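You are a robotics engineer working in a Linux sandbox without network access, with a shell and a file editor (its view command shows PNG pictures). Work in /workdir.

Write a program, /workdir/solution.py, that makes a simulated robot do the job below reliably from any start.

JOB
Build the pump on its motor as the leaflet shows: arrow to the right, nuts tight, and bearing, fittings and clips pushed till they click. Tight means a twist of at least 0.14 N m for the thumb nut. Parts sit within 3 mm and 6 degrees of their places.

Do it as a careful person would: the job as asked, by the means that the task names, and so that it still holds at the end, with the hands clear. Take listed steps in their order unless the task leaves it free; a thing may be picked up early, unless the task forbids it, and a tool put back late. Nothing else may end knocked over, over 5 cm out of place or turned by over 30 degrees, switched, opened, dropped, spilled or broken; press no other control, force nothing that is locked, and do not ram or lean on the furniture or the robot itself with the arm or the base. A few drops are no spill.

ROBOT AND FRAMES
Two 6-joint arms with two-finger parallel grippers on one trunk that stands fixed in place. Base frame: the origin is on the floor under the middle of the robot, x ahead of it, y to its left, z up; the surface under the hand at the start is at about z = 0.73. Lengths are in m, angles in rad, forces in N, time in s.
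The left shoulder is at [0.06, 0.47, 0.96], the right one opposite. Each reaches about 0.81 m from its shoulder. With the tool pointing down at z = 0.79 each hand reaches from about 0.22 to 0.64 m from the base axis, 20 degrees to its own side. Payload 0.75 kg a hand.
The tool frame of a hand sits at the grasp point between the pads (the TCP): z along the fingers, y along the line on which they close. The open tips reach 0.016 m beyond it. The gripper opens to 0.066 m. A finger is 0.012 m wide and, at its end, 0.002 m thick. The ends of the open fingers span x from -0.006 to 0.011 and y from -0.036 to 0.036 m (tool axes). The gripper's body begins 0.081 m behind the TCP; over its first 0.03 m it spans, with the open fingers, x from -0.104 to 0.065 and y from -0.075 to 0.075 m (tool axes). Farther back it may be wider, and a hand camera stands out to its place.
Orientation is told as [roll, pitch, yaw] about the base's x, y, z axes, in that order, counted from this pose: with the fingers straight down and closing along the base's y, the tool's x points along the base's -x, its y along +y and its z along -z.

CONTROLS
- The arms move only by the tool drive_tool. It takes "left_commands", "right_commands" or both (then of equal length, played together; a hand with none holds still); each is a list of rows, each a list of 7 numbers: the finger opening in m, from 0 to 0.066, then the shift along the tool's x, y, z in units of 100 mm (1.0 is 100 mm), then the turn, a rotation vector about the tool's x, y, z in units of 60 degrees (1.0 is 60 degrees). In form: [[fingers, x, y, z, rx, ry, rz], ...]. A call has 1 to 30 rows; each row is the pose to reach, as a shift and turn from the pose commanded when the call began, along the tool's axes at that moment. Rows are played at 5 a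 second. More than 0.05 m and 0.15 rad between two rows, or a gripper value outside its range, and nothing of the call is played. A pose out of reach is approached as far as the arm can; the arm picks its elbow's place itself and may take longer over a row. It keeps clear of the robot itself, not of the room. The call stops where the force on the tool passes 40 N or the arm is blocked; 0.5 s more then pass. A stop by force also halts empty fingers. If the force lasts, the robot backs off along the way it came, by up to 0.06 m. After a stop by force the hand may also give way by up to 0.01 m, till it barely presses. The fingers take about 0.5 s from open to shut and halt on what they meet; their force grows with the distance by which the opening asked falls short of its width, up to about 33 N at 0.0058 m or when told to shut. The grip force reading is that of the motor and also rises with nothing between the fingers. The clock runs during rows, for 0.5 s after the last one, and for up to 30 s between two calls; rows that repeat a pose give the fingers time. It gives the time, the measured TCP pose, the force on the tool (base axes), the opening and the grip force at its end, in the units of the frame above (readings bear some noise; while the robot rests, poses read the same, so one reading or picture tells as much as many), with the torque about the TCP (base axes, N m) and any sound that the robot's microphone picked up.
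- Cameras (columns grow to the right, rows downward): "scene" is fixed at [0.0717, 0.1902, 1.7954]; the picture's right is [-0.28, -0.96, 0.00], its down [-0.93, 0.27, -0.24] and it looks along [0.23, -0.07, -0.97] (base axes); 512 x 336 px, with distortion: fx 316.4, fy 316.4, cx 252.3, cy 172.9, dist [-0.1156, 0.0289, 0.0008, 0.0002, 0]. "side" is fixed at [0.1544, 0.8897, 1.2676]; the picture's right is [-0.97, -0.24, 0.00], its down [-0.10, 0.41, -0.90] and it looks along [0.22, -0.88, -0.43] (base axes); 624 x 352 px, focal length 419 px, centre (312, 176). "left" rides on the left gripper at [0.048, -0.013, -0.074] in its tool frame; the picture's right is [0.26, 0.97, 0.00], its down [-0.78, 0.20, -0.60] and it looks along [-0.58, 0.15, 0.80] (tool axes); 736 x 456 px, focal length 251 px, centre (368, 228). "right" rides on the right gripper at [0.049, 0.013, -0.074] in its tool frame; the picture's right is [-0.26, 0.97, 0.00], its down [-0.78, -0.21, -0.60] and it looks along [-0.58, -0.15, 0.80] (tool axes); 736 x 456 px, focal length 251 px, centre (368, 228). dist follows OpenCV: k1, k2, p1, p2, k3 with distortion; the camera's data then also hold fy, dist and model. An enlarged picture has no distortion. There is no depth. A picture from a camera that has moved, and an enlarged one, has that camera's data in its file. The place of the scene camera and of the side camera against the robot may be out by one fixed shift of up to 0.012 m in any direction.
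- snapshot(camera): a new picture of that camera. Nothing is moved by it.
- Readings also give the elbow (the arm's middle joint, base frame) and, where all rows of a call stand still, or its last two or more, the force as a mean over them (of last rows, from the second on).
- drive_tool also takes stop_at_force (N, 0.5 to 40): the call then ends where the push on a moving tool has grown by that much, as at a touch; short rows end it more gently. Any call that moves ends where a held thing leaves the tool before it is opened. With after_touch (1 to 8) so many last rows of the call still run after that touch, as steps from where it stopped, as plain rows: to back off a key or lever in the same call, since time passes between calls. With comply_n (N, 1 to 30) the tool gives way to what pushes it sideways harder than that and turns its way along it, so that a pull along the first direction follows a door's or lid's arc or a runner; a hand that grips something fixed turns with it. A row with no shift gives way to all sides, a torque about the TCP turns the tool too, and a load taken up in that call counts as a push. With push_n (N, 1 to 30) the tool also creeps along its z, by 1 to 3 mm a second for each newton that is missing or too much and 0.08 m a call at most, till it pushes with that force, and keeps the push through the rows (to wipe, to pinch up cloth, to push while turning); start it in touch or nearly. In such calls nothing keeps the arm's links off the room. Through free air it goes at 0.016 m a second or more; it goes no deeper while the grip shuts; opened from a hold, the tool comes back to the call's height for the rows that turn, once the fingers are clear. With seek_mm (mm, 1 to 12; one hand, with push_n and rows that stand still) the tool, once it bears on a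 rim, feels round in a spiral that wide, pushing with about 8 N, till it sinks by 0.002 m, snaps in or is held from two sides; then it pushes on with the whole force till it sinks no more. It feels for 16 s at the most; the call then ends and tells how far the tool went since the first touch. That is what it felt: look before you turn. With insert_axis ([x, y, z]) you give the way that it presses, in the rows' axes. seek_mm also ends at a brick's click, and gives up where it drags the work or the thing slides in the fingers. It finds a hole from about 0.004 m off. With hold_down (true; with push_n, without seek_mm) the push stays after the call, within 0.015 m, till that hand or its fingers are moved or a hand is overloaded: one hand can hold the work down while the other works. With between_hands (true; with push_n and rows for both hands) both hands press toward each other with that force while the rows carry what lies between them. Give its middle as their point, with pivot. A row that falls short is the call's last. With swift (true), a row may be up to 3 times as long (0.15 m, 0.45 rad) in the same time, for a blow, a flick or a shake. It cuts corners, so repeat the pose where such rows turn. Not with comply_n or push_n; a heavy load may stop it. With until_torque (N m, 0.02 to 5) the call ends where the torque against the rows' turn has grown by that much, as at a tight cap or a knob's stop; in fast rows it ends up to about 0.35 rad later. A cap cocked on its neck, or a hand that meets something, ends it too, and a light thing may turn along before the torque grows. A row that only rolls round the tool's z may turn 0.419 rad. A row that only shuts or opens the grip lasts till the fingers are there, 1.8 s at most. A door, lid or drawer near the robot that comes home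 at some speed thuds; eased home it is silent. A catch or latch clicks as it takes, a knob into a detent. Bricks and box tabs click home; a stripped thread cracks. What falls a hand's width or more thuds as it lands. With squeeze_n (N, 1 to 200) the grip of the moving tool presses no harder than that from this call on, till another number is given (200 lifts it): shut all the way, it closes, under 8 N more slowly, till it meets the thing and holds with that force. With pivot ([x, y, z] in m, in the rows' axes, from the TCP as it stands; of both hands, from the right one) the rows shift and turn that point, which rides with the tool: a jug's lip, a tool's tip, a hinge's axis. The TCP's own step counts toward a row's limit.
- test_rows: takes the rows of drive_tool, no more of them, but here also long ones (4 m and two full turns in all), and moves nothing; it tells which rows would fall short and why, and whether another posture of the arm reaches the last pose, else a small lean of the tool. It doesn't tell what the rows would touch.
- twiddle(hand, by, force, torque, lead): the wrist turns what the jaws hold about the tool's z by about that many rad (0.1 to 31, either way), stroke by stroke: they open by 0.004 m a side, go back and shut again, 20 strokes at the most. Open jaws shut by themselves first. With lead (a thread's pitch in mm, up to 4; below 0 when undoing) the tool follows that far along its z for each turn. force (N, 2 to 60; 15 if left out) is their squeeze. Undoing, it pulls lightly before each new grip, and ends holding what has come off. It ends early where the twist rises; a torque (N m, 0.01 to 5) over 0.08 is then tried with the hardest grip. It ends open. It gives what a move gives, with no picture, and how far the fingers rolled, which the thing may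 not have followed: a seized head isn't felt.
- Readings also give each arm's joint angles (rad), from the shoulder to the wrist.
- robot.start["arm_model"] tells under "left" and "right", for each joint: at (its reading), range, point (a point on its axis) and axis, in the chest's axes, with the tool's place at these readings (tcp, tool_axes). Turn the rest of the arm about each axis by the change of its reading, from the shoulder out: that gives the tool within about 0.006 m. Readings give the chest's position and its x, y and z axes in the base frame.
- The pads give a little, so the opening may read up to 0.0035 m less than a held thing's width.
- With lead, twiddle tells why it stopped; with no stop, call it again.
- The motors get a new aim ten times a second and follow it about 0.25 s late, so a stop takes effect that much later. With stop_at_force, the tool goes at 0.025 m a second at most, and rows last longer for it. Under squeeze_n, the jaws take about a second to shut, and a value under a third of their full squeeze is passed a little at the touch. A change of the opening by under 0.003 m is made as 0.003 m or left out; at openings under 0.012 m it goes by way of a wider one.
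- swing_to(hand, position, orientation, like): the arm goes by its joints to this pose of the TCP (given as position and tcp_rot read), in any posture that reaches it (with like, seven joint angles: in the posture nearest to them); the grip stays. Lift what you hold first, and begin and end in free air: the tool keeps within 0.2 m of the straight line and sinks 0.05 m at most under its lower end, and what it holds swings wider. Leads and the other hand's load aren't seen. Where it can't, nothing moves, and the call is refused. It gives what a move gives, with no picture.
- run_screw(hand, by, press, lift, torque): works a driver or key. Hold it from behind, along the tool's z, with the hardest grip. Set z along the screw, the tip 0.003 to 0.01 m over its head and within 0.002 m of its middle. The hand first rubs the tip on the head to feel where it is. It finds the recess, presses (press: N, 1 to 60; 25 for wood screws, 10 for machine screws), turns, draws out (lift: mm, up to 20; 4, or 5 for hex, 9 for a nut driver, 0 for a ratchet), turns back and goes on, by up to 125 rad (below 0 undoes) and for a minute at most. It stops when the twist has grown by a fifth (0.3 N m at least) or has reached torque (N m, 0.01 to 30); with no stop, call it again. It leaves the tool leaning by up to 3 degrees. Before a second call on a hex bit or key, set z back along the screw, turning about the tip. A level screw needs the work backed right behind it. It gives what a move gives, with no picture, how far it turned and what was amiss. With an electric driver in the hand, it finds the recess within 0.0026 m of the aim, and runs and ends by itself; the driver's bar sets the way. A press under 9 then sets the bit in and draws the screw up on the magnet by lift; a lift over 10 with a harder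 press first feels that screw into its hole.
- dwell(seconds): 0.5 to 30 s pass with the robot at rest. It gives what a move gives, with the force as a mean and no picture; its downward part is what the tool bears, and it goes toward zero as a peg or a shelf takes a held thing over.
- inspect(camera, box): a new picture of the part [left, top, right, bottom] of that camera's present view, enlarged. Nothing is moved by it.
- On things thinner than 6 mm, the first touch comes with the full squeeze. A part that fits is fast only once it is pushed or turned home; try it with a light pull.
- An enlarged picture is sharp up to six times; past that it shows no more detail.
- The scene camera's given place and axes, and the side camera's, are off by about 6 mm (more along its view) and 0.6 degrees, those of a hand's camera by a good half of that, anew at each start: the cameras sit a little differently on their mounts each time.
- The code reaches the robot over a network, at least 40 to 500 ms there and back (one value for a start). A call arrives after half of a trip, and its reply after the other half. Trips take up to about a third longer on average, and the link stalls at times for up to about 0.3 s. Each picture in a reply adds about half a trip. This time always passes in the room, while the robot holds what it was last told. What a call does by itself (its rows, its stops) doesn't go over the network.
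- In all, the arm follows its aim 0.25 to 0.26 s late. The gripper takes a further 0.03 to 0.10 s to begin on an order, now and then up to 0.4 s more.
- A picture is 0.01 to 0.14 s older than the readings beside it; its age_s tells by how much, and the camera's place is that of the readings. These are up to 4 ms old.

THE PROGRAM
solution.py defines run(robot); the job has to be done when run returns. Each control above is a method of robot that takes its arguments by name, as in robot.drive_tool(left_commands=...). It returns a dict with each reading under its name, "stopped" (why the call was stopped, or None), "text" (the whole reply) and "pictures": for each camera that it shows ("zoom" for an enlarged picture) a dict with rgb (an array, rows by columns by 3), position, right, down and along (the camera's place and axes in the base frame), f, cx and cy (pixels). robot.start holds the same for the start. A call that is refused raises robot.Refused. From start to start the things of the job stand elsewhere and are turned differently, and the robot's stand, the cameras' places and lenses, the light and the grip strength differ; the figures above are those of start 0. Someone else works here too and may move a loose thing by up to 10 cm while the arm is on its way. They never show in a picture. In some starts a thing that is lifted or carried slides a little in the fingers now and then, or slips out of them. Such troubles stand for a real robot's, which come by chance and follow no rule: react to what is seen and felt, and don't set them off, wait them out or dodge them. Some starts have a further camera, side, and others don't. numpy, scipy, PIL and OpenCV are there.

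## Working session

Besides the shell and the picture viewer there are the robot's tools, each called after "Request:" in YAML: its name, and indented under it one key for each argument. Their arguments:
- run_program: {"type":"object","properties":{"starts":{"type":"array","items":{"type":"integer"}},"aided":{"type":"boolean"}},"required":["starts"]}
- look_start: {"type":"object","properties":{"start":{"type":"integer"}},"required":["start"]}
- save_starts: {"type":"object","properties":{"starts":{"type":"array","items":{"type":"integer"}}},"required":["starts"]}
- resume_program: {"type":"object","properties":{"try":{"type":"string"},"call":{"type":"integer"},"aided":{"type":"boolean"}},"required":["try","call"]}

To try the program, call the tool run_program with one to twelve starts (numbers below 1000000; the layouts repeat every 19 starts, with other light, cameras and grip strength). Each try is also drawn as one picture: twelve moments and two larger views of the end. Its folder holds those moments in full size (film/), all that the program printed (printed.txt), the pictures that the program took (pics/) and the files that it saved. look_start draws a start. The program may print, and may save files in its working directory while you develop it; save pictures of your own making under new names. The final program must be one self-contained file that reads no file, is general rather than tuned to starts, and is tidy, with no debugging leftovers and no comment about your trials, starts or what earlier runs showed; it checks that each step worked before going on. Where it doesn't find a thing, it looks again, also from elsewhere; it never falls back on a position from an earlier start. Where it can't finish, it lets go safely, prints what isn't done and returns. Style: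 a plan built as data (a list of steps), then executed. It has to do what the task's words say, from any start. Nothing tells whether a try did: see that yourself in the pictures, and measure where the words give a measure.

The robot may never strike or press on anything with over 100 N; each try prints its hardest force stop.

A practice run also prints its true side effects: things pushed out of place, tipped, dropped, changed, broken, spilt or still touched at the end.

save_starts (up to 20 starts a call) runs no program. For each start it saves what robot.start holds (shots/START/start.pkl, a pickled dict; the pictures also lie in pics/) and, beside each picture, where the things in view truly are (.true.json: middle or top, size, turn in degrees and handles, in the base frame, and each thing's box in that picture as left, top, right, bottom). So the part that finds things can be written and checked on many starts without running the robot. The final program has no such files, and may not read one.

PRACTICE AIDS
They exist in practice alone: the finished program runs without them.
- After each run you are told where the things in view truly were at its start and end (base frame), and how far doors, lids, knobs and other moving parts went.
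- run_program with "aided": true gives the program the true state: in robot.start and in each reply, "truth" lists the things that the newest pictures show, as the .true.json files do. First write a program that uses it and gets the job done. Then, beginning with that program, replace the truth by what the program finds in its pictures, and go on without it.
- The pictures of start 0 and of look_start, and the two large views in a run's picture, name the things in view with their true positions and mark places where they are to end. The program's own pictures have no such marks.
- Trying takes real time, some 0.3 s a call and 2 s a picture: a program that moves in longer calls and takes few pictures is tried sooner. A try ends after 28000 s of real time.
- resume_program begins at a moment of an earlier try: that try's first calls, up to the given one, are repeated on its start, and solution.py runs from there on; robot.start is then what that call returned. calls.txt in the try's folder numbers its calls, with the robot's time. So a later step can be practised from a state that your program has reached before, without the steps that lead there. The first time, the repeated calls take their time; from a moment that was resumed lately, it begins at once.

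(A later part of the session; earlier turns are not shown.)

```bash
cd /workdir; ls; ls src dev; wc -l src/*; cat dev/build.sh; cat dev/hook.py dev/x_a.py dev/x_full.py
```

```text
__pycache__
dev
pics
runs
shots
solution.py
src
start0
dev:
__pycache__
base0.py
build.sh
cal0.pkl
cal3.pkl
cart.pkl
ed.py
env.py
finger.pkl
hook.py
m.png
m2.png
mont.py
motors.pkl
o.sh
o1.txt
o2.txt
side.pkl
t1.py
t10.py
t11.py
t12.py
t13.py
t14.py
t15.py
t16.py
t17.py
t18.py
t19.py
t2.py
t20.py
t21.py
t22.py
t23.py
t24.py
t25.py
t26.py
t26b.py
t26c.py
t27.py
t28.py
t3.py
t30.py
t31.py
t32.py
t33.py
t34.py
t35.py
t36.py
t37.py
t38.py
t39.py
t4.py
t40.py
t41.py
t42.py
t43.py
t44.py
t45.py
t46.py
t47.py
t48.py
t49.py
t5.py
t50.py
t51.py
t52.py
t53.py
t54.py
t55.py
t56.py
t6.py
t7.py
t8.py
t9.py
x_a.py
x_f.py
x_full.py
x_pick.py
x_s.py
x_survey.py
x_t.py

src:
a_head.py
b_geom.py
c_shape.py
d_view.py
e_models.py
f_kin.py
f_parts.py
g_arm.py
h_sight.py
i_bench.py
j_route.py
k_work.py
l_join.py
m_screw.py
n_plan.py
    31 src/a_head.py
    92 src/b_geom.py
   147 src/c_shape.py
   192 src/d_view.py
   107 src/e_models.py
    64 src/f_kin.py
   145 src/f_parts.py
   252 src/g_arm.py
   133 src/h_sight.py
   229 src/i_bench.py
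   217 src/j_route.py
   217 src/k_work.py
   272 src/l_join.py
   111 src/m_screw.py
    40 src/n_plan.py
  2249 total
#!/bin/bash
# usage: build.sh [extra dev files]  -> /workdir/solution.py
cd /workdir; { for f in src/*.py; do cat $f; echo; echo; done; for f in "$@"; do cat dev/$f; echo; done; } > solution.py; python3 -m py_compile solution.py && wc -l solution.py
import os,pickle,time,sys,json
sys.path.insert(0,'/workdir/dev')
np.set_printoptions(precision=2,suppress=True,linewidth=200)
KK=np.array([1000]*3+[57.3]*3)
_out=open('out.txt','w'); _t0=time.time(); _calls=[0]
def log(*a):
    print(f'[{_calls[0]} {time.time()-_t0:.0f}s]',*a,file=_out); _out.flush()
def draw(view,items,gamma=0.7,blockers=None):
    im=(255*(view.rgb[:,:,::-1]/255.)**gamma).astype(np.uint8).copy()
    for shape,pose in items:
        t=Trace(shape,pose,view,blockers).search(3)
        if not len(t.points): continue
        m,w=t.misses(pose,1.5)
        for p,ww in zip(t.pixels,w): cv2.circle(im,(int(p[0]*16),int(p[1]*16)),18,(0,255,0) if ww>0.3 else (255,0,255),-1,cv2.LINE_AA,4)
    return im
_n=[0]
def drawfit(fit,name):
    os.makedirs('fits',exist_ok=True); t=fit.traces[0]; im=(255*(t.view.rgb[:,:,::-1]/255.)**.7).astype(np.uint8).copy()
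    if len(t.points):
        w=t.misses(fit.pose,1.5)[1]
        for p,ww in zip(t.view.project(apply(fit.pose,t.points))[0],w): cv2.circle(im,(int(p[0]*16),int(p[1]*16)),18,(0,255,0) if ww>0.3 else (255,0,255),-1,cv2.LINE_AA,4)
    _n[0]+=1; f=f'fits/{_n[0]:04d}_{name}.jpg'; cv2.putText(im,f'{_n[0]} {name} s={fit.support:.2f} z={fit.surprise:.1f}',(4,448),0,.6,(0,255,255),2); cv2.imwrite(f,im,[1,88]); return _n[0]
class Proxy:
    def __init__(s,r): s._r=r; s.start=s.first=r.start; s.Refused=r.Refused; s.last=r.start
    def __getattr__(s,n):
        f=getattr(s._r,n)
        def g(**k):
            _calls[0]+=1; r=f(**k)
            if 'truth' in r: s.truth=r['truth']
            extra=[x for x in r if 'sound' in x or 'hear' in x]
            if r.get('stopped') or extra: log('   ROBOT',n,r.get('stopped'),[(x,r[x]) for x in extra])
            s.last=r; return r
        return g
def pack(v): return (cv2.imencode('.jpg',v.rgb,[1,97,cv2.IMWRITE_JPEG_SAMPLING_FACTOR,cv2.IMWRITE_JPEG_SAMPLING_FACTOR_444])[1],v.f,v.centre,v.pose)
def keep_scan(g,marked):
    os.makedirs('fits',exist_ok=True); _n[0]+=1
    px,d=g.view.project(GRID); im=(255*(sample(g.view.rgb,px)[:,:,::-1]/255.)**.7).astype(np.uint8); im[~g.view.holds(px)|(d<.05)]=0
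    im=np.ascontiguousarray(im); cv2.drawContours(im,cv2.findContours(marked,cv2.RETR_LIST,cv2.CHAIN_APPROX_NONE)[0],-1,(0,255,0),1)
    cv2.imwrite(f'fits/{_n[0]:04d}_scan.jpg',im[::-1,::-1],[1,88]); log('scan',_n[0],g.wood)
def note(name,fit): log(name,drawfit(fit,name),f's={fit.support:.2f} z={fit.surprise:.1f} n={fit.count}',fit.pose[:3,3]*1000)
def start_no(): return int(os.getcwd().split('start')[-1].split('_')[0])
def true_things():
    import glob; out={}
    for f in glob.glob(f'/workdir/shots/{start_no()%19}/pics/*.true.json'):
        for t in json.load(open(f))['things']: out[(t['name'],tuple(t['centre']))]=t
    return list(out.values())
def check_things(things):
    left=list(things)
    for t in true_things():
        c=np.array(t['centre']); near=[x for x in left if norm((x.middle()-c)[:2])<.02 and x.kind is not HOLDER]
        if not near: log('MISSING',t['name'],c); continue
        x=min(near,key=lambda x:norm(x.middle()-c)); left.remove(x)
        tilt=angle_between(x.pose[:3,2],Z)/DEG
        log('ok ' if x.kind.name.split()[-1] in t['name'] and abs(tilt-t['tilt'])<20 else 'WRONG',t['name'],x.kind.name,(x.middle()-c)*1000,t['tilt'],round(tilt))
    for x in left: log('EXTRA',x.kind.name,x.middle()*1000)
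KN={k.name:k for k in KINDS}
def save(w,tag,extra=None):
    T=lambda t:t and (t.kind.name,t.pose,t.width)
    d=dict(start=w.robot.first,calls=_calls[0],nearest=w.bench.nearest,E=w.errors.__dict__,things=[T(t) for t in w.bench.things],built={k:T(t) for k,t in w.eyes.built.items()},
           leaflet=w.bench.furniture.hulls[1:],arms=[dict(fr={k:v for k,v in a.friction.__dict__.items() if k!='linkage'},aim=a.aim,jaws=a.jaws,camera=a.camera,held=T(a.held)) for a in w.arms],extra=extra)
    pickle.dump(d,open(f'state_{tag}.pkl','wb')); log('SAVED',tag,'call',_calls[0],'clock',w.robot.last.get('clock'))
def restore(robot,path):
    d=pickle.load(open(path,'rb')); now=robot.start; robot.start=robot.first=d['start']; w=Workshop(robot); _calls[0]=d['calls']
    T=lambda t:t and Thing(KN[t[0]],t[1],t[2])
    w.errors.__dict__.update(d['E']); w.bench.things=[T(t) for t in d['things']]; w.bench.nearest=d.get('nearest',.25); w.eyes.built={k:T(t) for k,t in d['built'].items()}; w.eyes.rebuild()
    if d['leaflet']: w.bench.furnish(Shape().solid(d['leaflet'][0]/MM))
    for a,x in zip(w.arms,d['arms']):
        a.friction.__dict__.update(x['fr']); a.aim,a.jaws,a.camera,a.held=x['aim'],x['jaws'],x['camera'],T(x['held'])
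        if 'left_opening' in now: a.read(now)
    if 'left_opening' not in now:
        r=robot.dwell(seconds=.5); [a.read(r) for a in w.arms]
    return w,d['extra']
def zoom(w,name,cam='side',point=None,r=.06):
    p=w.robot.first['pictures'].get(cam)
    if p is None: return
    v=View(p); px,d=v.project(apply(w.errors.motor(),.12*Z) if point is None else point); h=max(r*v.f/d,v.size[1]/12); hw=h*v.size[0]/v.size[1]
    px=np.clip(px,(hw,h),v.size-(hw,h)); z=w.robot.inspect(camera=cam,box=[int(x) for x in(px[0]-hw,px[1]-h,px[0]+hw,px[1]+h)])['pictures']['zoom']
    _n[0]+=1; cv2.imwrite(f'fits/{_n[0]:04d}_{cam}_{name}.jpg',(255*(np.asarray(z['rgb'])[:,:,::-1]/255.)**.7).astype(np.uint8)); log('zoom',_n[0],name)
os.makedirs('fits',exist_ok=True)
VERBOSE=[False]
def trace_move(arm,goal,before,way):
    if VERBOSE[0]:
        J=arm.linkage.jacobian(arm.joints); f=lambda v:' '.join(f'{x:6.1f}' for x in v*1000)
        log('   want',f(goal-before),'| over',f(arm.joints-goal),'| mm',f(J[:3]@(arm.joints-goal)),'| E',f(arm.friction.state[:3]),'| mu',arm.friction.state[18:])
_sb=[0]
def setback(w,e):
    _sb[0]+=1; log('SETBACK',e)
    try: zoom(w,'setback'); save(w,f'setback{_sb[0]}')
    except Exception as x: log('nosave',x)
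def tr(w,name='nut',z=.85):
    return [(x['centre'],x['yaw'],x['tilt']) for x in getattr(w.robot,'truth',[]) if name in x['name'] and x['centre'][2]>z]
def bends(arm):
    tau=-arm.linkage.jacobian(arm.joints).T@np.append(arm.force,arm.torque); d=arm.aim-arm.joints-arm.friction.offset(arm.joints)
    log('   BEND',(d*1000).round(),'tau',tau.round(2),'F',arm.force.round(1),arm.torque)
def do(w,steps,tries=6):
    for step in steps:
        log('STEP',step.name); j=step.joint(w,step)
        try: w.persist(j.work,j.recover,tries)
        except Setback as e: log('FAILED',e); return
        zoom(w,'done'); save(w,step.name.replace(' ','_'))
    return True
def begin(robot):
    w=Workshop(Proxy(robot)); w.persist(w.calibrate); w.persist(w.survey); check_things(w.bench.things); save(w,'survey'); return w
def other_views(w,arm,point,tag,looks=((0,.9,.17),(.7,.8,.17),(-.6,.7,.18)),r=.045,own=True):
    o=w.arms[arm is w.arms[0]]; V=[]
    pts=point+np.array([(x,y,z) for x in(-1,1) for y in(-1,1) for z in(-1,1)])*r*.6
    if own: v=arm.look(pts,.003); V.append(pack(v.placed(inv(w.errors.motor())@arm.tool()@v.pose)))
    for yaw,lean,d in looks:
        axes=leaning(heading(point-o.linkage.shoulder)+yaw*o.outward,lean); ray=axes@o.camera[:3,:3]@unit([0,-.42,1])
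        try: travel(w.bench,o,within_reach(o,frame(axes,point-ray*d-axes@o.camera[:3,3])))
        except Setback as e: log(e); continue
        v=o.look(pts,.003); V.append(pack(v.placed(inv(w.errors.motor())@o.tool()@v.pose)))
    pickle.dump((V,arm.held and inv(w.errors.motor())@arm.tool()@arm.held.pose),open(f'views_{tag}.pkl','wb')); w.park(o)
def run(robot):
    w=begin(robot); do(w,PLAN,6); w.persist(w.stand_down,patience=3); zoom(w,'end')
```

```bash
cd /workdir; cat src/a_head.py src/b_geom.py src/c_shape.py src/d_view.py
```

```text
"""Builds the quad pump on its motor.

The arms' readings are too rough for the fits of the job, so every grasp and every joint is
steered by sight: edge models of the parts are fitted to the hand cameras' pictures.
"""
import contextlib
import itertools

import cv2
import numpy as np
from scipy.spatial import ConvexHull, cKDTree
from scipy.spatial.transform import Rotation

MM = 0.001
DEG = np.pi / 180
X, Y, Z = np.eye(3)
HANDS = ("left", "right")
TABLE = 0.73
MOTOR_FOOT = TABLE + 0.002


class Setback(Exception):
    """Something didn't go as meant; the step may be tried again."""

    weight = 1


class Impasse(Setback):
    """A setback that trying again will hardly mend."""

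    weight = 3
# ---------------------------------------------------------------- frames


def unit(v):
    v = np.asarray(v, float)
    return v / np.maximum(np.linalg.norm(v, axis=-1, keepdims=True), 1e-12)


def norm(v):
    return float(np.linalg.norm(v))


def wrap(angle):
    return (angle + np.pi) % (2 * np.pi) - np.pi


def rot(vector):
    return cv2.Rodrigues(np.asarray(vector, float))[0]


def rotvec(matrix):
    return Rotation.from_matrix(matrix[:3, :3]).as_rotvec()


def frame(rotation=None, origin=(0, 0, 0)):
    pose = np.eye(4)
    if rotation is not None:
        pose[:3, :3] = rotation[:3, :3]
    pose[:3, 3] = origin
    return pose


def shift(x=0.0, y=0.0, z=0.0):
    return frame(None, (x, y, z))


def turn(vector):
    return frame(rot(vector))


def inv(pose):
    return frame(pose[:3, :3].T, -pose[:3, :3].T @ pose[:3, 3])


def apply(pose, points):
    return np.asarray(points, float) @ pose[:3, :3].T + pose[:3, 3]


def moved(pose, step):
    """The pose shifted by step[:3] and turned about its origin by step[3:], in the outer axes."""
    step = np.concatenate([step, np.zeros(6 - len(step))])
    return frame(rot(step[3:]) @ pose[:3, :3], pose[:3, 3] + step[:3])


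def gap(pose, start):
    """The step that moves start to pose."""
    return np.concatenate([pose[:3, 3] - start[:3, 3], rotvec(pose[:3, :3] @ start[:3, :3].T)])


def blend(start, end, share):
    return moved(start, share * gap(end, start))


def align(a, b):
    """The smallest turn that takes direction a to direction b."""
    axis = np.cross(a, b)
    if norm(axis) < 1e-9 and np.dot(a, b) < 0:
        return rot(np.pi * unit(np.cross(a, X if abs(a[0]) < 0.9 * norm(a) else Y)))
    return rot(unit(axis) * np.arctan2(norm(axis), np.dot(a, b)))


def angle_between(a, b):
    return float(np.arctan2(norm(np.cross(a, b)), np.dot(a, b)))


def heading(v):
    return float(np.arctan2(v[1], v[0]))


def cross_matrix(v):
    return np.array([[0, -v[2], v[1]], [v[2], 0, -v[0]], [-v[1], v[0], 0]])


def spread(shifts, turns, axes=None, lever=None):
    """Covariance of a step, from deviations along the given axes; the turns act through a lever."""
    sigma = np.concatenate([np.broadcast_to(shifts, 3), np.broadcast_to(turns, 3)])
    root = np.diag(sigma)
    if axes is not None:
        root = np.kron(np.eye(2), axes[:3, :3]) @ root
    if lever is not None:
        root[:3] -= cross_matrix(lever) @ root[3:]
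    return root @ root.T
# ---------------------------------------------------------------- edge models


def circle(radius, count, centre=(0, 0), phase=0.0):
    angle = phase + np.arange(count) * 2 * np.pi / count
    return np.column_stack([np.cos(angle), np.sin(angle)]) * radius + centre


def corners(half):
    return [(half, half), (-half, half), (-half, -half), (half, -half)]


class Shape:
    """Sharp edges, round outlines and convex solids of a thing. Built in mm, kept in m."""

    def __init__(self):
        self.points, self.tangents = np.zeros((0, 3)), np.zeros((0, 3))
        self.cones, self.balls, self.solids, self.hulls = [], [], [], []

    def edge(self, points, tangents):
        self.points = np.vstack([self.points, np.asarray(points) * MM])
        self.tangents = np.vstack([self.tangents, unit(tangents)])
        return self

    def line(self, a, b):
        a, b = np.asarray(a, float), np.asarray(b, float)
        count = max(2, int(norm(b - a) / 0.9 + 0.37))
        share = (np.arange(count)[:, None] + 1) / (count + 1)
        return self.edge(a + share * (b - a), np.tile(b - a, (count, 1)))

    def loop(self, polygon, z):
        for a, b in zip(polygon, [*polygon[1:], polygon[0]]):
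            self.line((*a, z), (*b, z))
        return self

    def ring(self, radius, z, centre=(0, 0), keep=None):
        rim = circle(1.0, max(16, 4 * int(radius * 1.8 + 0.37)), phase=0.05)
        rim = rim if keep is None else rim[keep(rim)]
        return self.edge(np.column_stack([rim * radius + centre, np.full(len(rim), z)]),
                         np.column_stack([-rim[:, 1], rim[:, 0], np.zeros(len(rim))]))

    def solid(self, points):
        points = np.asarray(points, float) * MM
        planes = ConvexHull(points).equations
        self.solids.append(planes[np.unique(planes.round(5), axis=0, return_index=True)[1]])
        self.hulls.append(points)
        return self

    def block(self, polygon, low, high):
        return self.solid([(*p, z) for p in polygon for z in (low, high)])

    def prism(self, polygon, low, high):
        for p in polygon:
            self.line((*p, low), (*p, high))
        return self.loop(polygon, low).loop(polygon, high).block(polygon, low, high)

    def flank(self, r0, z0, r1, z1, centre=(0, 0)):
        self.cones.append((shift(*np.multiply((*centre, z0), MM)), r0 * MM, r1 * MM, (z1 - z0) * MM))
        return self

    def drum(self, r0, z0, r1, z1, centre=(0, 0), rims=(True, True)):
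        ends = ((r0, z0), (r1, z1))
        for (r, z), drawn in zip(ends, rims):
            if drawn:
                self.ring(r, z, centre)
        sides = 12 if r0 < 3 else 24
        self.solid([(*p, z) for r, z in ends for p in circle(r, sides, centre)])
        return self.flank(r0, z0, r1, z1, centre)

    def ball(self, radius, centre):
        self.balls.append((np.multiply(centre, MM), radius * MM))
        return self

    def slab(self, half, radius, low, high, rims=(True, True)):
        """A square plate with round corners."""
        inner = half - radius
        for z in itertools.compress((low, high), rims):
            for s in (-half, half):
                self.line((-inner, s, z), (inner, s, z)).line((s, -inner, z), (s, inner, z))
            for c in corners(inner):
                self.ring(radius, z, c, lambda rim: np.all(rim * c > 0, axis=1))
        for c in corners(inner):
            self.flank(radius, low, radius, high, c)
        return self.block([p for c in corners(inner) for p in circle(radius, 12, c)], low, high)

    def add(self, other, pose=np.eye(4), edges=True):
        if edges:
            self.points = np.vstack([self.points, apply(pose, other.points)])
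            self.tangents = np.vstack([self.tangents, other.tangents @ pose[:3, :3].T])
            self.cones += [(pose @ cone[0], *cone[1:]) for cone in other.cones]
            self.balls += [(apply(pose, centre), radius) for centre, radius in other.balls]
        self.solids += [planes @ inv(pose) for planes in other.solids]
        self.hulls += [apply(pose, hull) for hull in other.hulls]
        return self

    def outline(self, eye):
        """Points and tangents of the edges and of the round outlines as they lie for this eye."""
        points, tangents = [self.points], [self.tangents]
        for pose, r0, r1, length in self.cones:
            local = apply(inv(pose), eye)
            cosine = (r0 - (r0 - r1) / length * local[2]) / max(norm(local[:2]), 1e-9)
            count = max(1, int(length / 0.9 / MM + 0.37))
            share = (np.arange(count)[:, None] + 0.5) / count
            for side in (-1, 1):
                angle = heading(local) + side * np.arccos(np.clip(cosine, -1, 1))
                out = np.array([np.cos(angle), np.sin(angle), 0]) * (abs(cosine) < 0.95)
                along = (r1 - r0) * out + length * Z
                points.append(apply(pose, r0 * out + share * along))
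                tangents.append(np.tile(pose[:3, :3] @ unit(along), (count, 1)))
        for centre, radius in self.balls:
            axes, rim = align(Z, eye - centre)[:, :2], circle(1.0, 20)
            points.append(centre + radius * rim @ axes.T)
            tangents.append(rim[:, ::-1] * (-1, 1) @ axes.T)
        return np.vstack(points), np.vstack(tangents)

    def hides(self, points, eye, grown):
        """Which of the points lie behind or in a solid that is grown by so much."""
        hidden = np.zeros(len(points), bool)
        rays = eye - points
        for planes, hull in zip(self.solids, self.hulls):
            centre = hull.mean(axis=0)
            size = np.linalg.norm(hull - centre, axis=1).max() + 2 * abs(grown)
            near = np.flatnonzero(~hidden & (np.linalg.norm(np.cross(centre - points, unit(rays)), axis=1) < size))
            rate = rays[near] @ planes[:, :3].T + 1e-12
            meet = (grown - planes[:, 3] - points[near] @ planes[:, :3].T) / rate
            enter = np.where(rate < 0, meet, 0).max(axis=1, initial=0)
            leave = np.where(rate > 0, meet, 1).min(axis=1, initial=1)
            hidden[near] = enter < leave
        return hidden

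    def clearance(self, points):
        """About how far the nearest of the points is from the solids."""
        return min(float((p[:, :3] @ points.T + p[:, 3:]).max(axis=0).min(initial=1)) for p in self.solids)

    def vertices(self):
        return np.vstack(self.hulls)

    def cloud(self, spacing):
        """Points spread over the solids' faces, corners first."""
        points = list(self.hulls)
        for hull in self.hulls:
            for triangle in hull[ConvexHull(hull).simplices]:
                count = int(np.ptp(triangle, axis=0).max() / spacing * 1.5) + 1
                a, b = np.triu_indices(count + 1)
                points.append(np.column_stack([a, b - a, count - b]) @ triangle / count)
        points = np.vstack(points)
        return points[np.unique(np.floor(points / spacing) @ (1, 2 ** 12, 2 ** 24), return_index=True)[1]]
# ---------------------------------------------------------------- pictures and model fitting

BINS = 12


class View:
    """A picture without distortion, and its camera's pose in some frame."""

    def __init__(self, picture, pose=None):
        self.rgb = np.asarray(picture["rgb"])
        self.f, self.centre = picture["f"], np.array([picture["cx"], picture["cy"]]) - 0.5
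        self.size = np.array(self.rgb.shape[1::-1])
        axes = np.array([picture["right"], picture["down"], picture["along"]]).T
        self.pose = frame(Rotation.from_matrix(axes).as_matrix(), picture["position"]) if pose is None else pose
        self.cache = {}

    def placed(self, pose):
        view = object.__new__(View)
        view.__dict__.update(self.__dict__, pose=pose)
        return view

    def project(self, points):
        local = apply(inv(self.pose), points)
        depth = np.maximum(local[..., 2:], 1e-4)
        return self.centre + self.f * local[..., :2] / depth, depth[..., 0]

    def rays(self, pixels):
        flat = (np.asarray(pixels, float) - self.centre) / self.f
        return np.concatenate([flat, np.ones_like(flat[..., :1])], axis=-1) @ self.pose[:3, :3].T

    def on_plane(self, pixels, z):
        rays = self.rays(pixels)
        return self.pose[:3, 3] + rays * (z - self.pose[2, 3]) / np.minimum(rays[..., 2:], -1e-6)

    def holds(self, pixels, border=3):
        return np.all((pixels > border) & (pixels < self.size - 1 - border), axis=-1)

    def smooth(self):
        if "smooth" not in self.cache:
            self.cache["smooth"] = cv2.GaussianBlur(self.rgb.astype(np.float32), (0, 0), 1.0)
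        return self.cache["smooth"]

    def colours(self, points):
        return sample(self.smooth(), self.project(points)[0][None])[0]

    def slopes(self):
        """The picture's slopes along columns and rows, in units of its grain."""
        if "slopes" not in self.cache:
            mix = np.array([[1, 1, 1], [1.5, -1.5, 0], [0.75, 0.75, -1.5]], np.float32)
            image = np.sqrt(self.smooth() + 12) @ mix.T
            pair = [cv2.Sobel(image, cv2.CV_32F, *order, ksize=3) for order in ((1, 0), (0, 1))]
            grain = np.quantile(np.sqrt((pair[0] ** 2 + pair[1] ** 2).sum(axis=2))[::3, ::3], 0.4)
            self.cache["slopes"] = [slope / max(float(grain), 0.4) for slope in pair]
        return self.cache["slopes"]

    def responses(self, cell):
        """For each direction a coarse map of how clearly an edge runs across it nearby."""
        if cell not in self.cache:
            gx, gy = self.slopes()
            xx, yy, xy = (cv2.blur((a * b).sum(axis=2), (3, 3)) for a, b in ((gx, gx), (gy, gy), (gx, gy)))
            strength = np.sqrt(np.hypot(xx - yy, 2 * xy))
            clear = (strength ** 2 / (strength ** 2 + 16)).astype(np.float32)
            direction = 0.5 * np.arctan2(2 * xy, xx - yy)
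            maps = []
            for k in range(BINS):
                facing = np.clip((np.cos(2 * (direction - k * np.pi / BINS)) - 0.7) / 0.25, 0, 1)
                near = cv2.dilate((clear * facing).astype(np.float32), np.ones((cell | 1, cell | 1)))
                near = cv2.GaussianBlur(near, (0, 0), 0.45 * cell)
                maps.append(near[cell // 2::cell, cell // 2::cell])
            maps = np.array(maps)
            self.cache[cell] = maps - 0.5 * cv2.blur(maps.mean(axis=0), (5, 5))
        return self.cache[cell]


def sample(image, pixels):
    return cv2.remap(image, pixels.astype(np.float32), None, cv2.INTER_LINEAR, borderMode=cv2.BORDER_REPLICATE)


class Trace:
    """The model's edge points that a view should show, and the picture's edges beside them."""

    def __init__(self, shape, pose, view, blockers=None, spacing=5, border=4):
        eye = view.pose[:3, 3]
        own_eye = apply(inv(pose), eye)
        points, tangents = shape.outline(own_eye)
        pixels, depth = view.project(apply(pose, points))
        along = view.project(apply(pose, points + 1e-4 * tangents))[0] - pixels
        length = np.linalg.norm(along, axis=1) * depth / view.f / 1e-4
        index = np.flatnonzero(view.holds(pixels, border) & (depth > 0.01) & (length > 0.15))
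        index = index[~shape.hides(points[index], own_eye, -0.06 * MM)]
        if blockers is not None:
            index = index[~blockers.hides(apply(pose, points[index]), eye, 0.8 * MM)]
        cells = np.floor(pixels[index] / spacing) @ (1, 4096)
        index = index[np.sort(np.unique(cells, return_index=True)[1])]
        self.view, self.index, self.points = view, index, points[index]
        self.pixels, self.normals = pixels[index], unit(along[index])[:, ::-1] * (1, -1)
        self.offsets = self.strengths = np.zeros((0, 1))

    def search(self, reach):
        if not len(self.points):
            return self
        steps = np.arange(-reach - 1, reach + 2)
        nx, ny = self.normals.T[:, :, None, None]
        line = self.pixels[:, None] + steps[:, None] * self.normals[:, None]
        beside = self.normals[:, None, ::-1] * (1, -1)
        gx, gy = (sum(sample(g, line + k * beside) for k in (-2, 0, 2)) / 3 for g in self.view.slopes())
        across = np.linalg.norm(gx * nx + gy * ny, axis=2)
        askew = np.linalg.norm(gx * ny - gy * nx, axis=2)
        before, here, after = across[:, :-2], across[:, 1:-1], across[:, 2:]
        peak = (here >= before) & (here > after) & (here > 1.7) & (askew[:, 1:-1] < 0.5 * here + 0.4)
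        strength = np.where(peak & self.view.holds(line[:, 1:-1], 1), here, 0)
        fine = steps[1:-1] + 0.5 * (before - after) / np.minimum(before - 2 * here + after, -1e-6)
        best = np.argsort(-strength, axis=1)[:, :4]
        self.strengths = np.take_along_axis(strength, best, axis=1)
        self.offsets = np.take_along_axis(fine, best, axis=1)
        return self

    def misses(self, pose, scale):
        """For each point the distance in pixels to its likeliest edge, and that edge's weight."""
        pixels = self.view.project(apply(pose, self.points))[0]
        miss = self.offsets - ((pixels - self.pixels) * self.normals).sum(axis=1, keepdims=True)
        clear = self.strengths ** 2 / (self.strengths ** 2 + 9)
        rank = self.strengths / (self.strengths.max(axis=1, keepdims=True) + 1e-9)
        weight = clear * rank ** 0.3 * np.exp(-0.5 * np.minimum(miss / scale, 30) ** 2)
        best = np.arange(len(miss)), weight.argmax(axis=1)
        return miss[best], weight[best]

    def jacobian(self, pose):
        view, points = self.view, apply(pose, self.points)
        local = apply(inv(view.pose), points)
        slope = np.column_stack([self.normals, -(self.normals * local[:, :2]).sum(axis=1) / local[:, 2]])
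        slope = view.f / local[:, 2:] * slope @ view.pose[:3, :3].T
        return np.hstack([slope, np.cross(points - pose[:3, 3], slope)])


class Fit:
    """A model's pose, drawn onto the pictures' edges from a guess and held by a prior."""

    def __init__(self, shape, views, guess, prior, cov, blockers=None, reaches=(10, 5, 3)):
        self.pose, hold = guess, np.linalg.inv(cov)
        for reach in reaches:
            self.traces = [Trace(shape, self.pose, v, blockers).search(reach) for v in views]
            traces = [t for t in self.traces if len(t.points)]
            for scale in np.geomspace(0.6 * reach, max(0.25 * reach, 1.0), 5):
                info, pull = hold.copy(), hold @ gap(prior, self.pose)
                for trace in traces:
                    miss, weight = trace.misses(self.pose, scale)
                    rows = trace.jacobian(self.pose)
                    weighted = rows.T * weight / (2.0 * scale) ** 2
                    info += weighted @ rows
                    pull += weighted @ miss
                self.pose = moved(self.pose, np.linalg.solve(info, pull))
        weights = np.concatenate([t.misses(self.pose, 1.5)[1] for t in traces] + [np.zeros(0)])
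        off = gap(self.pose, prior)
        self.cov, self.count = np.linalg.inv(info), len(weights)
        self.support = float(weights.sum() / (len(weights) + 8))
        self.surprise = float(np.sqrt(off @ hold @ off))
        self.merit = self.support - 0.004 * self.surprise ** 2


def slides(shape, pose, view, reach, blockers=None, cell=4, count=3):
    """The best places for the model when it slides across the picture, as (score, pose)."""
    trace = Trace(shape, pose, view, blockers, spacing=2 * cell, border=-reach // 2)
    if len(trace.points) < 6:
        return []
    span = int(reach / cell) + 1
    pad = 2 * span + 2
    maps = np.pad(view.responses(cell), ((0, 0), (pad, pad), (pad, pad)), constant_values=0.1)
    bins = np.round(np.arctan2(*trace.normals.T[::-1]) * BINS / np.pi).astype(int) % BINS
    cells = np.round((trace.pixels - cell // 2) / cell).astype(int) + pad - span
    score = sum(maps[k, v:v + 2 * span + 1, u:u + 2 * span + 1] for k, (u, v) in zip(bins, cells))
    score = (score / (len(bins) + 4)).astype(np.float32)
    peaks = np.argwhere(score >= cv2.dilate(score, np.ones((5, 5))))
    middle, depth = view.project(apply(pose, trace.points.mean(axis=0)))
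    found = []
    for v, u in sorted(peaks, key=lambda p: -score[tuple(p)])[:count]:
        slide = view.rays(middle + (np.array([u, v]) - span) * cell) - view.rays(middle)
        found.append((float(score[v, u]), moved(pose, slide * depth)))
    return found


def locate(shape, views, guesses, cov, reach, blockers=None, tries=4, prior=None, cell=4, reaches=(16, 10, 5, 3)):
    """The best fit of the model within about `reach` metres of one of the guesses."""
    view, starts = views[0], []
    for guess in guesses:
        pixels = int(min(reach * view.f / view.project(guess[:3, 3])[1], 300)) + 4
        starts += [(*found, guess) for found in slides(shape, guess, view, pixels, blockers, cell)]
    starts.sort(key=lambda start: -start[0])
    starts = [s for s in starts[:tries] if s[0] > 0.7 * starts[0][0]] or [(0, guesses[0], guesses[0])]
    fits = [Fit(shape, views, pose, guess if prior is None else prior, cov, blockers, reaches)
            for _, pose, guess in starts]
    return max(fits, key=lambda fit: fit.merit)
```

```bash
cd /workdir; cat src/e_models.py src/f_kin.py src/f_parts.py
```

```text
# ---------------------------------------------------------------- the gripper, the motor and the parts

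TIP = np.array([2.4, 0.0, 16.0]) * MM
WIDEST = 0.066
STUDS, STUD_TOP = corners(22), 0.1667
BORES = circle(16, 4)


def box(x0, x1, y0, y1):
    return [(x0, y0), (x1, y0), (x1, y1), (x0, y1)]


def finger(side):
    """One shut finger in the tool's frame: a wedge with a window, on its carriage."""
    def spot(x, z, outer=False):
        return x, side * (min(2.1 + 0.43 * (16 - z), 25) if outer else 0.14 + 0.1 * (16 - z)), z
    tip, root = [(-2.7, 16), (7.4, 16)], [(-18.1, -28), (15.8, -28)]
    shape = Shape().line(spot(*tip[0]), spot(*tip[1])).line(spot(*tip[1], True), spot(*root[1], True))
    for a, b in [*zip(tip, root), ((1.1, -1.9), (-8.0, -28)), ((1.1, -1.9), (6.3, -28))]:
        shape.line(spot(*a), spot(*b))
    heel = [(-18.1, -28), (16, -29), (26, -36), (30, -45), (27, -53), (-24, -46), (-22, -55)]
    for outline in (tip + root, heel, box(-19, 20, -76, -50)):
        shape.solid([spot(*corner, outer) for corner in outline for outer in (False, True)])
    return shape


FINGERS = {side: finger(side) for side in (-1, 1)}
PALM = (Shape().block(box(-21, 22, -75, 75), -106, -74).block(box(-35, 35, -38, 38), -235, -100)
        .block(box(-106, -30, -28, 28), -140, -92).block(box(22, 67, -27, 27), -112, -62))


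def fingers(opening):
    return Shape().add(FINGERS[-1], shift(y=-opening / 2)).add(FINGERS[1], shift(y=opening / 2))


def motor_shape():
    shape = Shape().drum(38, 8, 38, 32).drum(29.5, 32, 29.5, 85, rims=(True, False)).slab(29, 5, 85, 90)
    shape.drum(4, 90, 4, 100.2, rims=(False, True)).ring(3.2, 101)
    for stud in STUDS:
        shape.drum(2.3, 90, 2.3, 164.4, stud, rims=(False, False)).ball(2.3, (*stud, 164.4))
    for screw in box(-45, 45, -52, 52):
        shape.ring(4.5, 9, screw)
    return shape


def plate_shape(low, high, rings=()):
    shape = Shape().slab(29, 5.1, low, high)
    for radius, centres in [(3.1, STUDS), *rings]:
        for centre in centres:
            shape.ring(radius, high, centre)
    return shape


def bearing_shape():
    shape = Shape().drum(14.5, 0, 14.5, 13.5).drum(14.5, 13.5, 13.8, 14, rims=(False, False))
    for radius in (13.2, 10.2, 8.95, 4.2):
        shape.ring(radius, 14)
    return shape


def cartridge_shape():
    shape = Shape().drum(4.5, 0, 6, 1.5, rims=(True, False)).drum(6, 1.5, 6, 16.4)
    return shape.drum(6, 16.4, 5.4, 17, rims=(False, False)).drum(4.7, 17, 3.9, 18)


def cover_shape():
    arrow = [(19.2, 0), (3.7, 9.3), (3.7, 3.2), (-17.5, 3.2), (-17.5, -3.2), (3.7, -3.2), (3.7, -9.3)]
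    shape = plate_shape(0, 30).loop(arrow, 30)
    port = Shape().drum(9, 29, 9, 37, rims=(True, False)).drum(11.5, 37, 11.5, 40).ring(6.6, 40)
    for side in (-1, 1):
        shape.add(port, frame(rot(side * 90 * DEG * Y), (0, 0, 15 * MM)))
    return shape


def nut_shape():
    return Shape().drum(7, 0, 7, 5).drum(10, 5, 10, 14).ring(2.84, 14).ring(2.84, 0)


def fitting_shape():
    shape = Shape().drum(4.7, 0, 6.2, 1.5).drum(6.2, 1.5, 6.2, 10, rims=(False, True))
    shape.ring(6.3, 3.9).ring(6.3, 5.8).drum(11.1, 10, 11.1, 13).drum(9, 13, 9, 18)
    shape.prism(circle(13.86, 6, phase=30 * DEG), 18, 30).drum(6.1, 30, 6.1, 37)
    return shape.drum(6.9, 37, 6, 44).drum(6.9, 44, 6, 51).drum(6.4, 51, 4.9, 54)


def clip_shape():
    flat = Shape().prism(box(-14, 14, 21.6, 34), -6.5, 6.5)
    for low, high in ((3.6, 6.5), (-6.5, -3.6)):
        flat.prism(box(-14, 14, 18, 21.6), low, high)
        for s in (-1, 1):
            flat.prism([(14 * s, 0), (14 * s, 18), (9.6 * s, 18), (9.6 * s, 2.8), (11.6 * s, 0)], low, high)
    return Shape().add(flat, turn(90 * DEG * X))


def holder_shape():
    shape = Shape().prism(corners(52), 0, 6)
    for nest in corners(26):
        shape.drum(9, 6, 9, 10, nest).ring(6.6, 10, nest)
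    return shape


MOTOR_BODY, MOTOR_PLATE = motor_shape(), Shape().prism(box(-55, 55, -62, 62), 0, 8)
MOTOR = Shape().add(MOTOR_BODY).add(MOTOR_PLATE)
MOTOR_CLOUD = MOTOR.cloud(0.003)
LEAFLET_HALF, LEAFLET_SLOPE = 0.212, np.array([0.5, 0.0, 0.866])
LEAFLET = Shape().solid([(x, y, z) for x, z in ((0, 0), (152, 263), (170, 0)) for y in (-212, 212)])
BASE_PLATE = Shape().block(box(-300, 178, -602, 602), 778, 838)
# ---------------------------------------------------------------- arm geometry

JOINTS = [0, 1, 3, 4, 5, 6]
FINGERS_DOWN = np.diag([-1.0, 1.0, -1.0])


class Linkage:
    """Waist, shoulder, elbow and a spherical wrist, from the robot's own account of them."""

    def __init__(self, model, chest):
        self.zero, self.limits, points, axes = (np.array(model[key], float)[JOINTS]
                                                for key in ("at", "range", "point", "axis"))
        self.points, self.axes = points + chest, unit(axes)
        tool_axes = Rotation.from_matrix(np.transpose(model["tool_axes"])).as_matrix()
        self.tool = frame(tool_axes, np.add(model["tcp"], chest))
        straight_wrist = self.zero * (1, 1, 1, 0, 0, 0)
        self.tool, self.points, self.axes = self.forward(straight_wrist)
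        self.zero = straight_wrist
        self.shoulder = self.points[1]
        self.upper, self.fore = self.points[2] - self.shoulder, self.points[4] - self.points[2]
        self.length = norm(self.upper) + norm(self.fore)
        self.wrist_in_tool = apply(inv(self.tool), self.points[4])

    def forward(self, angles):
        """The tool's pose, and a point and the direction of each joint's axis."""
        chain, points, axes = np.eye(4), [], []
        for point, axis, angle in zip(self.points, self.axes, angles - self.zero):
            points.append(apply(chain, point))
            axes.append(chain[:3, :3] @ axis)
            spin = rot(axis * angle)
            chain = chain @ frame(spin, point - spin @ point)
        return chain @ self.tool, np.array(points), np.array(axes)

    def jacobian(self, angles):
        tool, points, axes = self.forward(angles)
        return np.hstack([np.cross(axes, tool[:3, 3] - points), axes]).T

    def slack(self, poses):
        """How much farther the wrist could go from the shoulder."""
        wrist = poses[..., :3, :3] @ self.wrist_in_tool + poses[..., :3, 3]
        return self.length - np.linalg.norm(wrist - self.shoulder, axis=-1)

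    def solve(self, poses):
        """Joint angles for each pose, with the elbow up; not a number where it is out of reach."""
        def about(axis, a, b):
            return np.arctan2(np.cross(a, b) @ axis, (a * b).sum(axis=-1) - (a @ axis) * (b @ axis))

        def spin(axis, angle):
            cross, angle = cross_matrix(axis), np.asarray(angle)[..., None, None]
            return np.eye(3) + np.sin(angle) * cross + (1 - np.cos(angle)) * (cross @ cross)
        reach = poses[..., :3, :3] @ self.wrist_in_tool + poses[..., :3, 3] - self.shoulder
        cosine = ((reach ** 2).sum(axis=-1) - self.upper @ self.upper - self.fore @ self.fore) / (
            2 * norm(self.upper) * norm(self.fore))
        waist_axis, pitch_axis, elbow_axis, roll_axis, bend_axis, spin_axis = self.axes
        elbow = np.arccos(np.where(np.abs(cosine) < 1, cosine, np.nan)) - about(elbow_axis, self.upper, self.fore)
        waist = about(waist_axis, self.upper + self.fore, reach)
        pitch = about(pitch_axis, self.upper + spin(elbow_axis, elbow) @ self.fore,
                      (spin(waist_axis, -waist) @ reach[..., None])[..., 0])
        arm = spin(waist_axis, waist) @ spin(pitch_axis, pitch) @ spin(elbow_axis, elbow)
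        basis = np.column_stack([roll_axis, bend_axis, np.cross(roll_axis, bend_axis)])
        rest = basis.T @ np.swapaxes(arm, -1, -2) @ poses[..., :3, :3] @ self.tool[:3, :3].T @ basis
        wrist = (np.arctan2(rest[..., 1, 0], -rest[..., 2, 0]), np.arccos(np.clip(rest[..., 0, 0], -1, 1)),
                 np.arctan2(rest[..., 0, 1], rest[..., 0, 2]) * np.sign(spin_axis @ roll_axis))
        return self.zero + np.stack([waist, pitch, elbow, *wrist], axis=-1)
# ---------------------------------------------------------------- kinds of things

ROUND = 24


def spins(count):
    return np.array([turn(2 * np.pi * k / count * Z) for k in range(count)])


def hoop(radius, z, count=16):
    return np.column_stack([circle(radius, count), np.full(count, z)]) * MM


class Mark:
    """A patch of colour that tells a thing from itself turned round, and the mix of channels that shows it."""

    def __init__(self, marked, plain, mix, reverse):
        self.patches, self.mix, self.reverse = (marked, plain), mix, reverse

    def evidence(self, shape, pose, view, blockers):
        eye, tones = view.pose[:3, 3], []
        for patch, share in zip(self.patches, (0.5, 0.2)):
            points = apply(pose, patch[~shape.hides(patch, apply(inv(pose), eye), -0.06 * MM)])
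            points = points[~blockers.hides(points, eye, 0.8 * MM) & view.holds(view.project(points)[0])]
            if len(points) < 3:
                return 0.0
            tones.append(np.quantile(np.log(view.colours(points) + 6) @ self.mix, share))
        return tones[0] - tones[1] - 0.5


WINGS = np.array([(x, s * y, 30) for x, y in ((5, 4.5), (5, 6.5), (7, 5), (9, 4.6)) for s in (-1, 1)]) * MM
ARROW = Mark(WINGS, WINGS * (-1, 1, 1), (0, 3, 0), turn(np.pi * Z))
BLACK_END = Mark(np.vstack([hoop(2.5, 18), hoop(4.3, 17.5)]),
                 np.vstack([hoop(6, 5), hoop(6, 12), hoop(5.4, 17)]), (-1.6, 1.6, 0), shift(z=0.018) @ turn(np.pi * X))


class Kind:
    """A model with its tints against the wood, its symmetry about z, the sides that it may lie on, and the
    pinches by which it is held and pushed."""

    def __init__(self, name, shape, tints, folds, downs, pinches=(), pushes=(), mass=0.01, squash=None, mark=None):
        self.name, self.shape, self.tints, self.folds = name, shape, np.reshape(tints, (-1, 2)), folds
        self.mass, self.squash, self.mark = mass, squash, mark
        self.vertices, self.cloud = shape.vertices(), shape.cloud(0.003)
        self.middle = (self.vertices.min(axis=0) + self.vertices.max(axis=0)) / 2
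        self.radius = np.linalg.norm(self.vertices - self.middle, axis=1).max()
        self.rests = [self.rest(down) for down in downs]
        ways = [(pinch, way) for pinch in pinches for way in ((1, -1) if folds % 2 or pinch.line[2] else (1,))]
        self.grasps = [Grasp(pinch, lean, way) for pinch, way in ways for lean in np.arange(-180, 180, 7.5) * DEG]
        self.makeshifts = [Grasp(pinch, lean, way, aside) for pinch, way in ways
                           for lean in np.arange(-180, 180, 3.75) * DEG for aside in (0, -0.003, 0.003)]
        self.pushes = [Grasp(pinch, lean, push=True) for pinch in pushes for lean in np.arange(-67.5, 68, 7.5) * DEG]

    def rest(self, down):
        """The pose on a level surface through the origin, with that side down and the middle over it."""
        pose = frame(align(down, -Z))
        return moved(pose, -np.append(apply(pose, self.middle)[:2], apply(pose, self.vertices)[:, 2].min()))

    def yaws(self, rest):
        """The distinct ways to turn the resting thing about the vertical."""
        count = 24 // self.folds if abs(rest[2, 2]) > 0.9 else 24
        return spins(24)[:count]

    def settled(self, pose, ground):
        """The resting pose nearest to this one, on a surface of that height."""
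        rest = max(self.rests, key=lambda rest: self.likeness(rest, pose))
        twin = max(spins(self.folds), key=lambda twin: (rest @ twin)[2, :3] @ pose[2, :3])
        level = frame(align(pose[:3, :3] @ (rest @ twin)[2, :3], Z) @ pose[:3, :3])
        return moved(level, np.append((apply(pose, self.middle) - apply(level, self.middle))[:2], ground + rest[2, 3]))

    def twin(self, pose, like):
        """The pose, turned within the kind's symmetry to be as near as can be to another."""
        relative = pose[:3, :3].T @ like[:3, :3]
        angle = np.arctan2(relative[1, 0] - relative[0, 1], relative[0, 0] + relative[1, 1])
        pitch = 2 * np.pi / self.folds
        return pose @ turn((angle if self.folds == ROUND else round(angle / pitch) * pitch) * Z)

    def likeness(self, rest, pose):
        return ((rest @ spins(self.folds))[:, 2, :3] @ pose[2, :3]).max()

    def is_reversed(self, pose, view, blockers):
        if not self.mark:
            return False
        own, other = (self.mark.evidence(self.shape, p, view, blockers) for p in (pose, pose @ self.mark.reverse))
        log("   mark", self.name, round(own, 2), round(other, 2))
        return other > own + 0.2

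    def resembles(self, tint):
        return any(norm(tint - own) < 0.2 + 0.35 * norm(own) for own in self.tints)


class Pinch:
    """Where the fingertips go on a part, their closing line and their opening (in mm), what that costs, and how
    much more if the part is to be seated so."""

    def __init__(self, point, line, width, cost=0.0, clumsy=0.0):
        self.point, self.line, self.width = np.multiply(point, MM), unit(line), width * MM
        self.cost, self.clumsy = cost, clumsy


class Grasp:
    """A pinch at a lean, perhaps with the part nearer to one finger: the part's pose in the tool's frame."""

    def __init__(self, pinch, lean, way=1, aside=0.0, push=False):
        self.tip = TIP + push * np.sign(lean) * 0.005 * X + aside * Y
        axes = align(Y, way * pinch.line) @ rot(-lean * Y) @ FINGERS_DOWN
        self.pose = inv(frame(axes, pinch.point - axes @ self.tip))
        self.width, self.clumsy, self.lean = pinch.width, pinch.clumsy, lean
        self.cost = pinch.cost + 3 * push * lean ** 2 + 100 * abs(aside)


class Thing:
    """A thing and its pose: in the base frame on the table, in the motor's frame on the pump, and in the
    tool's frame, with its width between the fingers, in a hand."""

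    def __init__(self, kind, pose, width=None):
        self.kind, self.pose, self.width, self.cost = kind, pose, width, 0
        self.anchor, self.sure = None, True

    def middle(self):
        return apply(self.pose, self.kind.middle)


GREY, BRASS = (-0.16, 0.23), (0.08, -0.42)
BEARING = Kind("bearing", bearing_shape(), [(0.03, 0.06), (0.15, -0.12)], ROUND, [-Z],
               [Pinch(5 * Z, X, 29), Pinch(7 * Z, X, 29, 0.2)], [Pinch(17 * Z, X, 12)], mass=0.04)
HOUSING = Kind("bearing housing", plate_shape(0, 22, [(17.2, [(0, 0)])]), GREY, 4, [-Z], [Pinch(9 * Z, X, 58)],
               [Pinch(25 * Z, X, 44)], mass=0.08)
DIAPHRAGM = Kind("diaphragm", plate_shape(7, 11, [(6.56, BORES), (8.63, BORES)]).drum(10, 0, 10, 7), (0.17, -0.34),
                 4, [-Z], [Pinch(6 * Z, X, 58)], [Pinch(14 * Z, X + Y, 10)], squash=0.0015)
VALVE_PLATE = Kind("valve plate", plate_shape(0, 12, [(6.32, BORES)]), GREY, 4, [-Z],
                   [Pinch(4.5 * Z, X, 58), Pinch(6.5 * Z, X, 58, 0.2)], [Pinch(15 * Z, X + Y, 10)], mass=0.04)
CARTRIDGE = Kind("cartridge", cartridge_shape(), (0.45, 0.05), ROUND, [-Z, X, Z], [Pinch(12 * Z, X, 12)],
                 [Pinch(21 * Z, X, 2)], mark=BLACK_END)
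COVER = Kind("cover", cover_shape(), GREY, 1, [-Z],
             [Pinch(14 * Z, Y, 58), Pinch((0, 17, 20), X, 58, 3), Pinch((0, -17, 20), X, 58, 3)],
             [Pinch(33 * Z, X, 10), Pinch(33 * Z, Y, 10)], mass=0.08, mark=ARROW)
KNURL = Pinch(7.5 * Z, X, 20)
NUT = Kind("thumb nut", nut_shape(), BRASS, ROUND, [-Z, X, Z], [KNURL], mass=0.02)
FITTING = Kind("fitting", fitting_shape(), GREY, 6, [X], [Pinch(24 * Z, X, 24)], [Pinch(33 * Z, X, 17.5)])
CLIP = Kind("clip", clip_shape(), (-0.64, 0.77), 2, [Y, -Z, X, Z],
            [Pinch(27 * Z, X, 28, clumsy=6), Pinch(26 * Z, Y, 13), Pinch(29 * Z, Y, 13, 0.4),
             Pinch((11.5, 0, 17), Z, 34, 1.5, np.inf)], [Pinch(37 * Z, X, 17)])
HOLDER = Kind("holder", holder_shape(), (-0.33, 0.42), 4, [-Z])
KINDS = (BEARING, HOUSING, DIAPHRAGM, VALVE_PLATE, CARTRIDGE, COVER, NUT, FITTING, CLIP, HOLDER)
```

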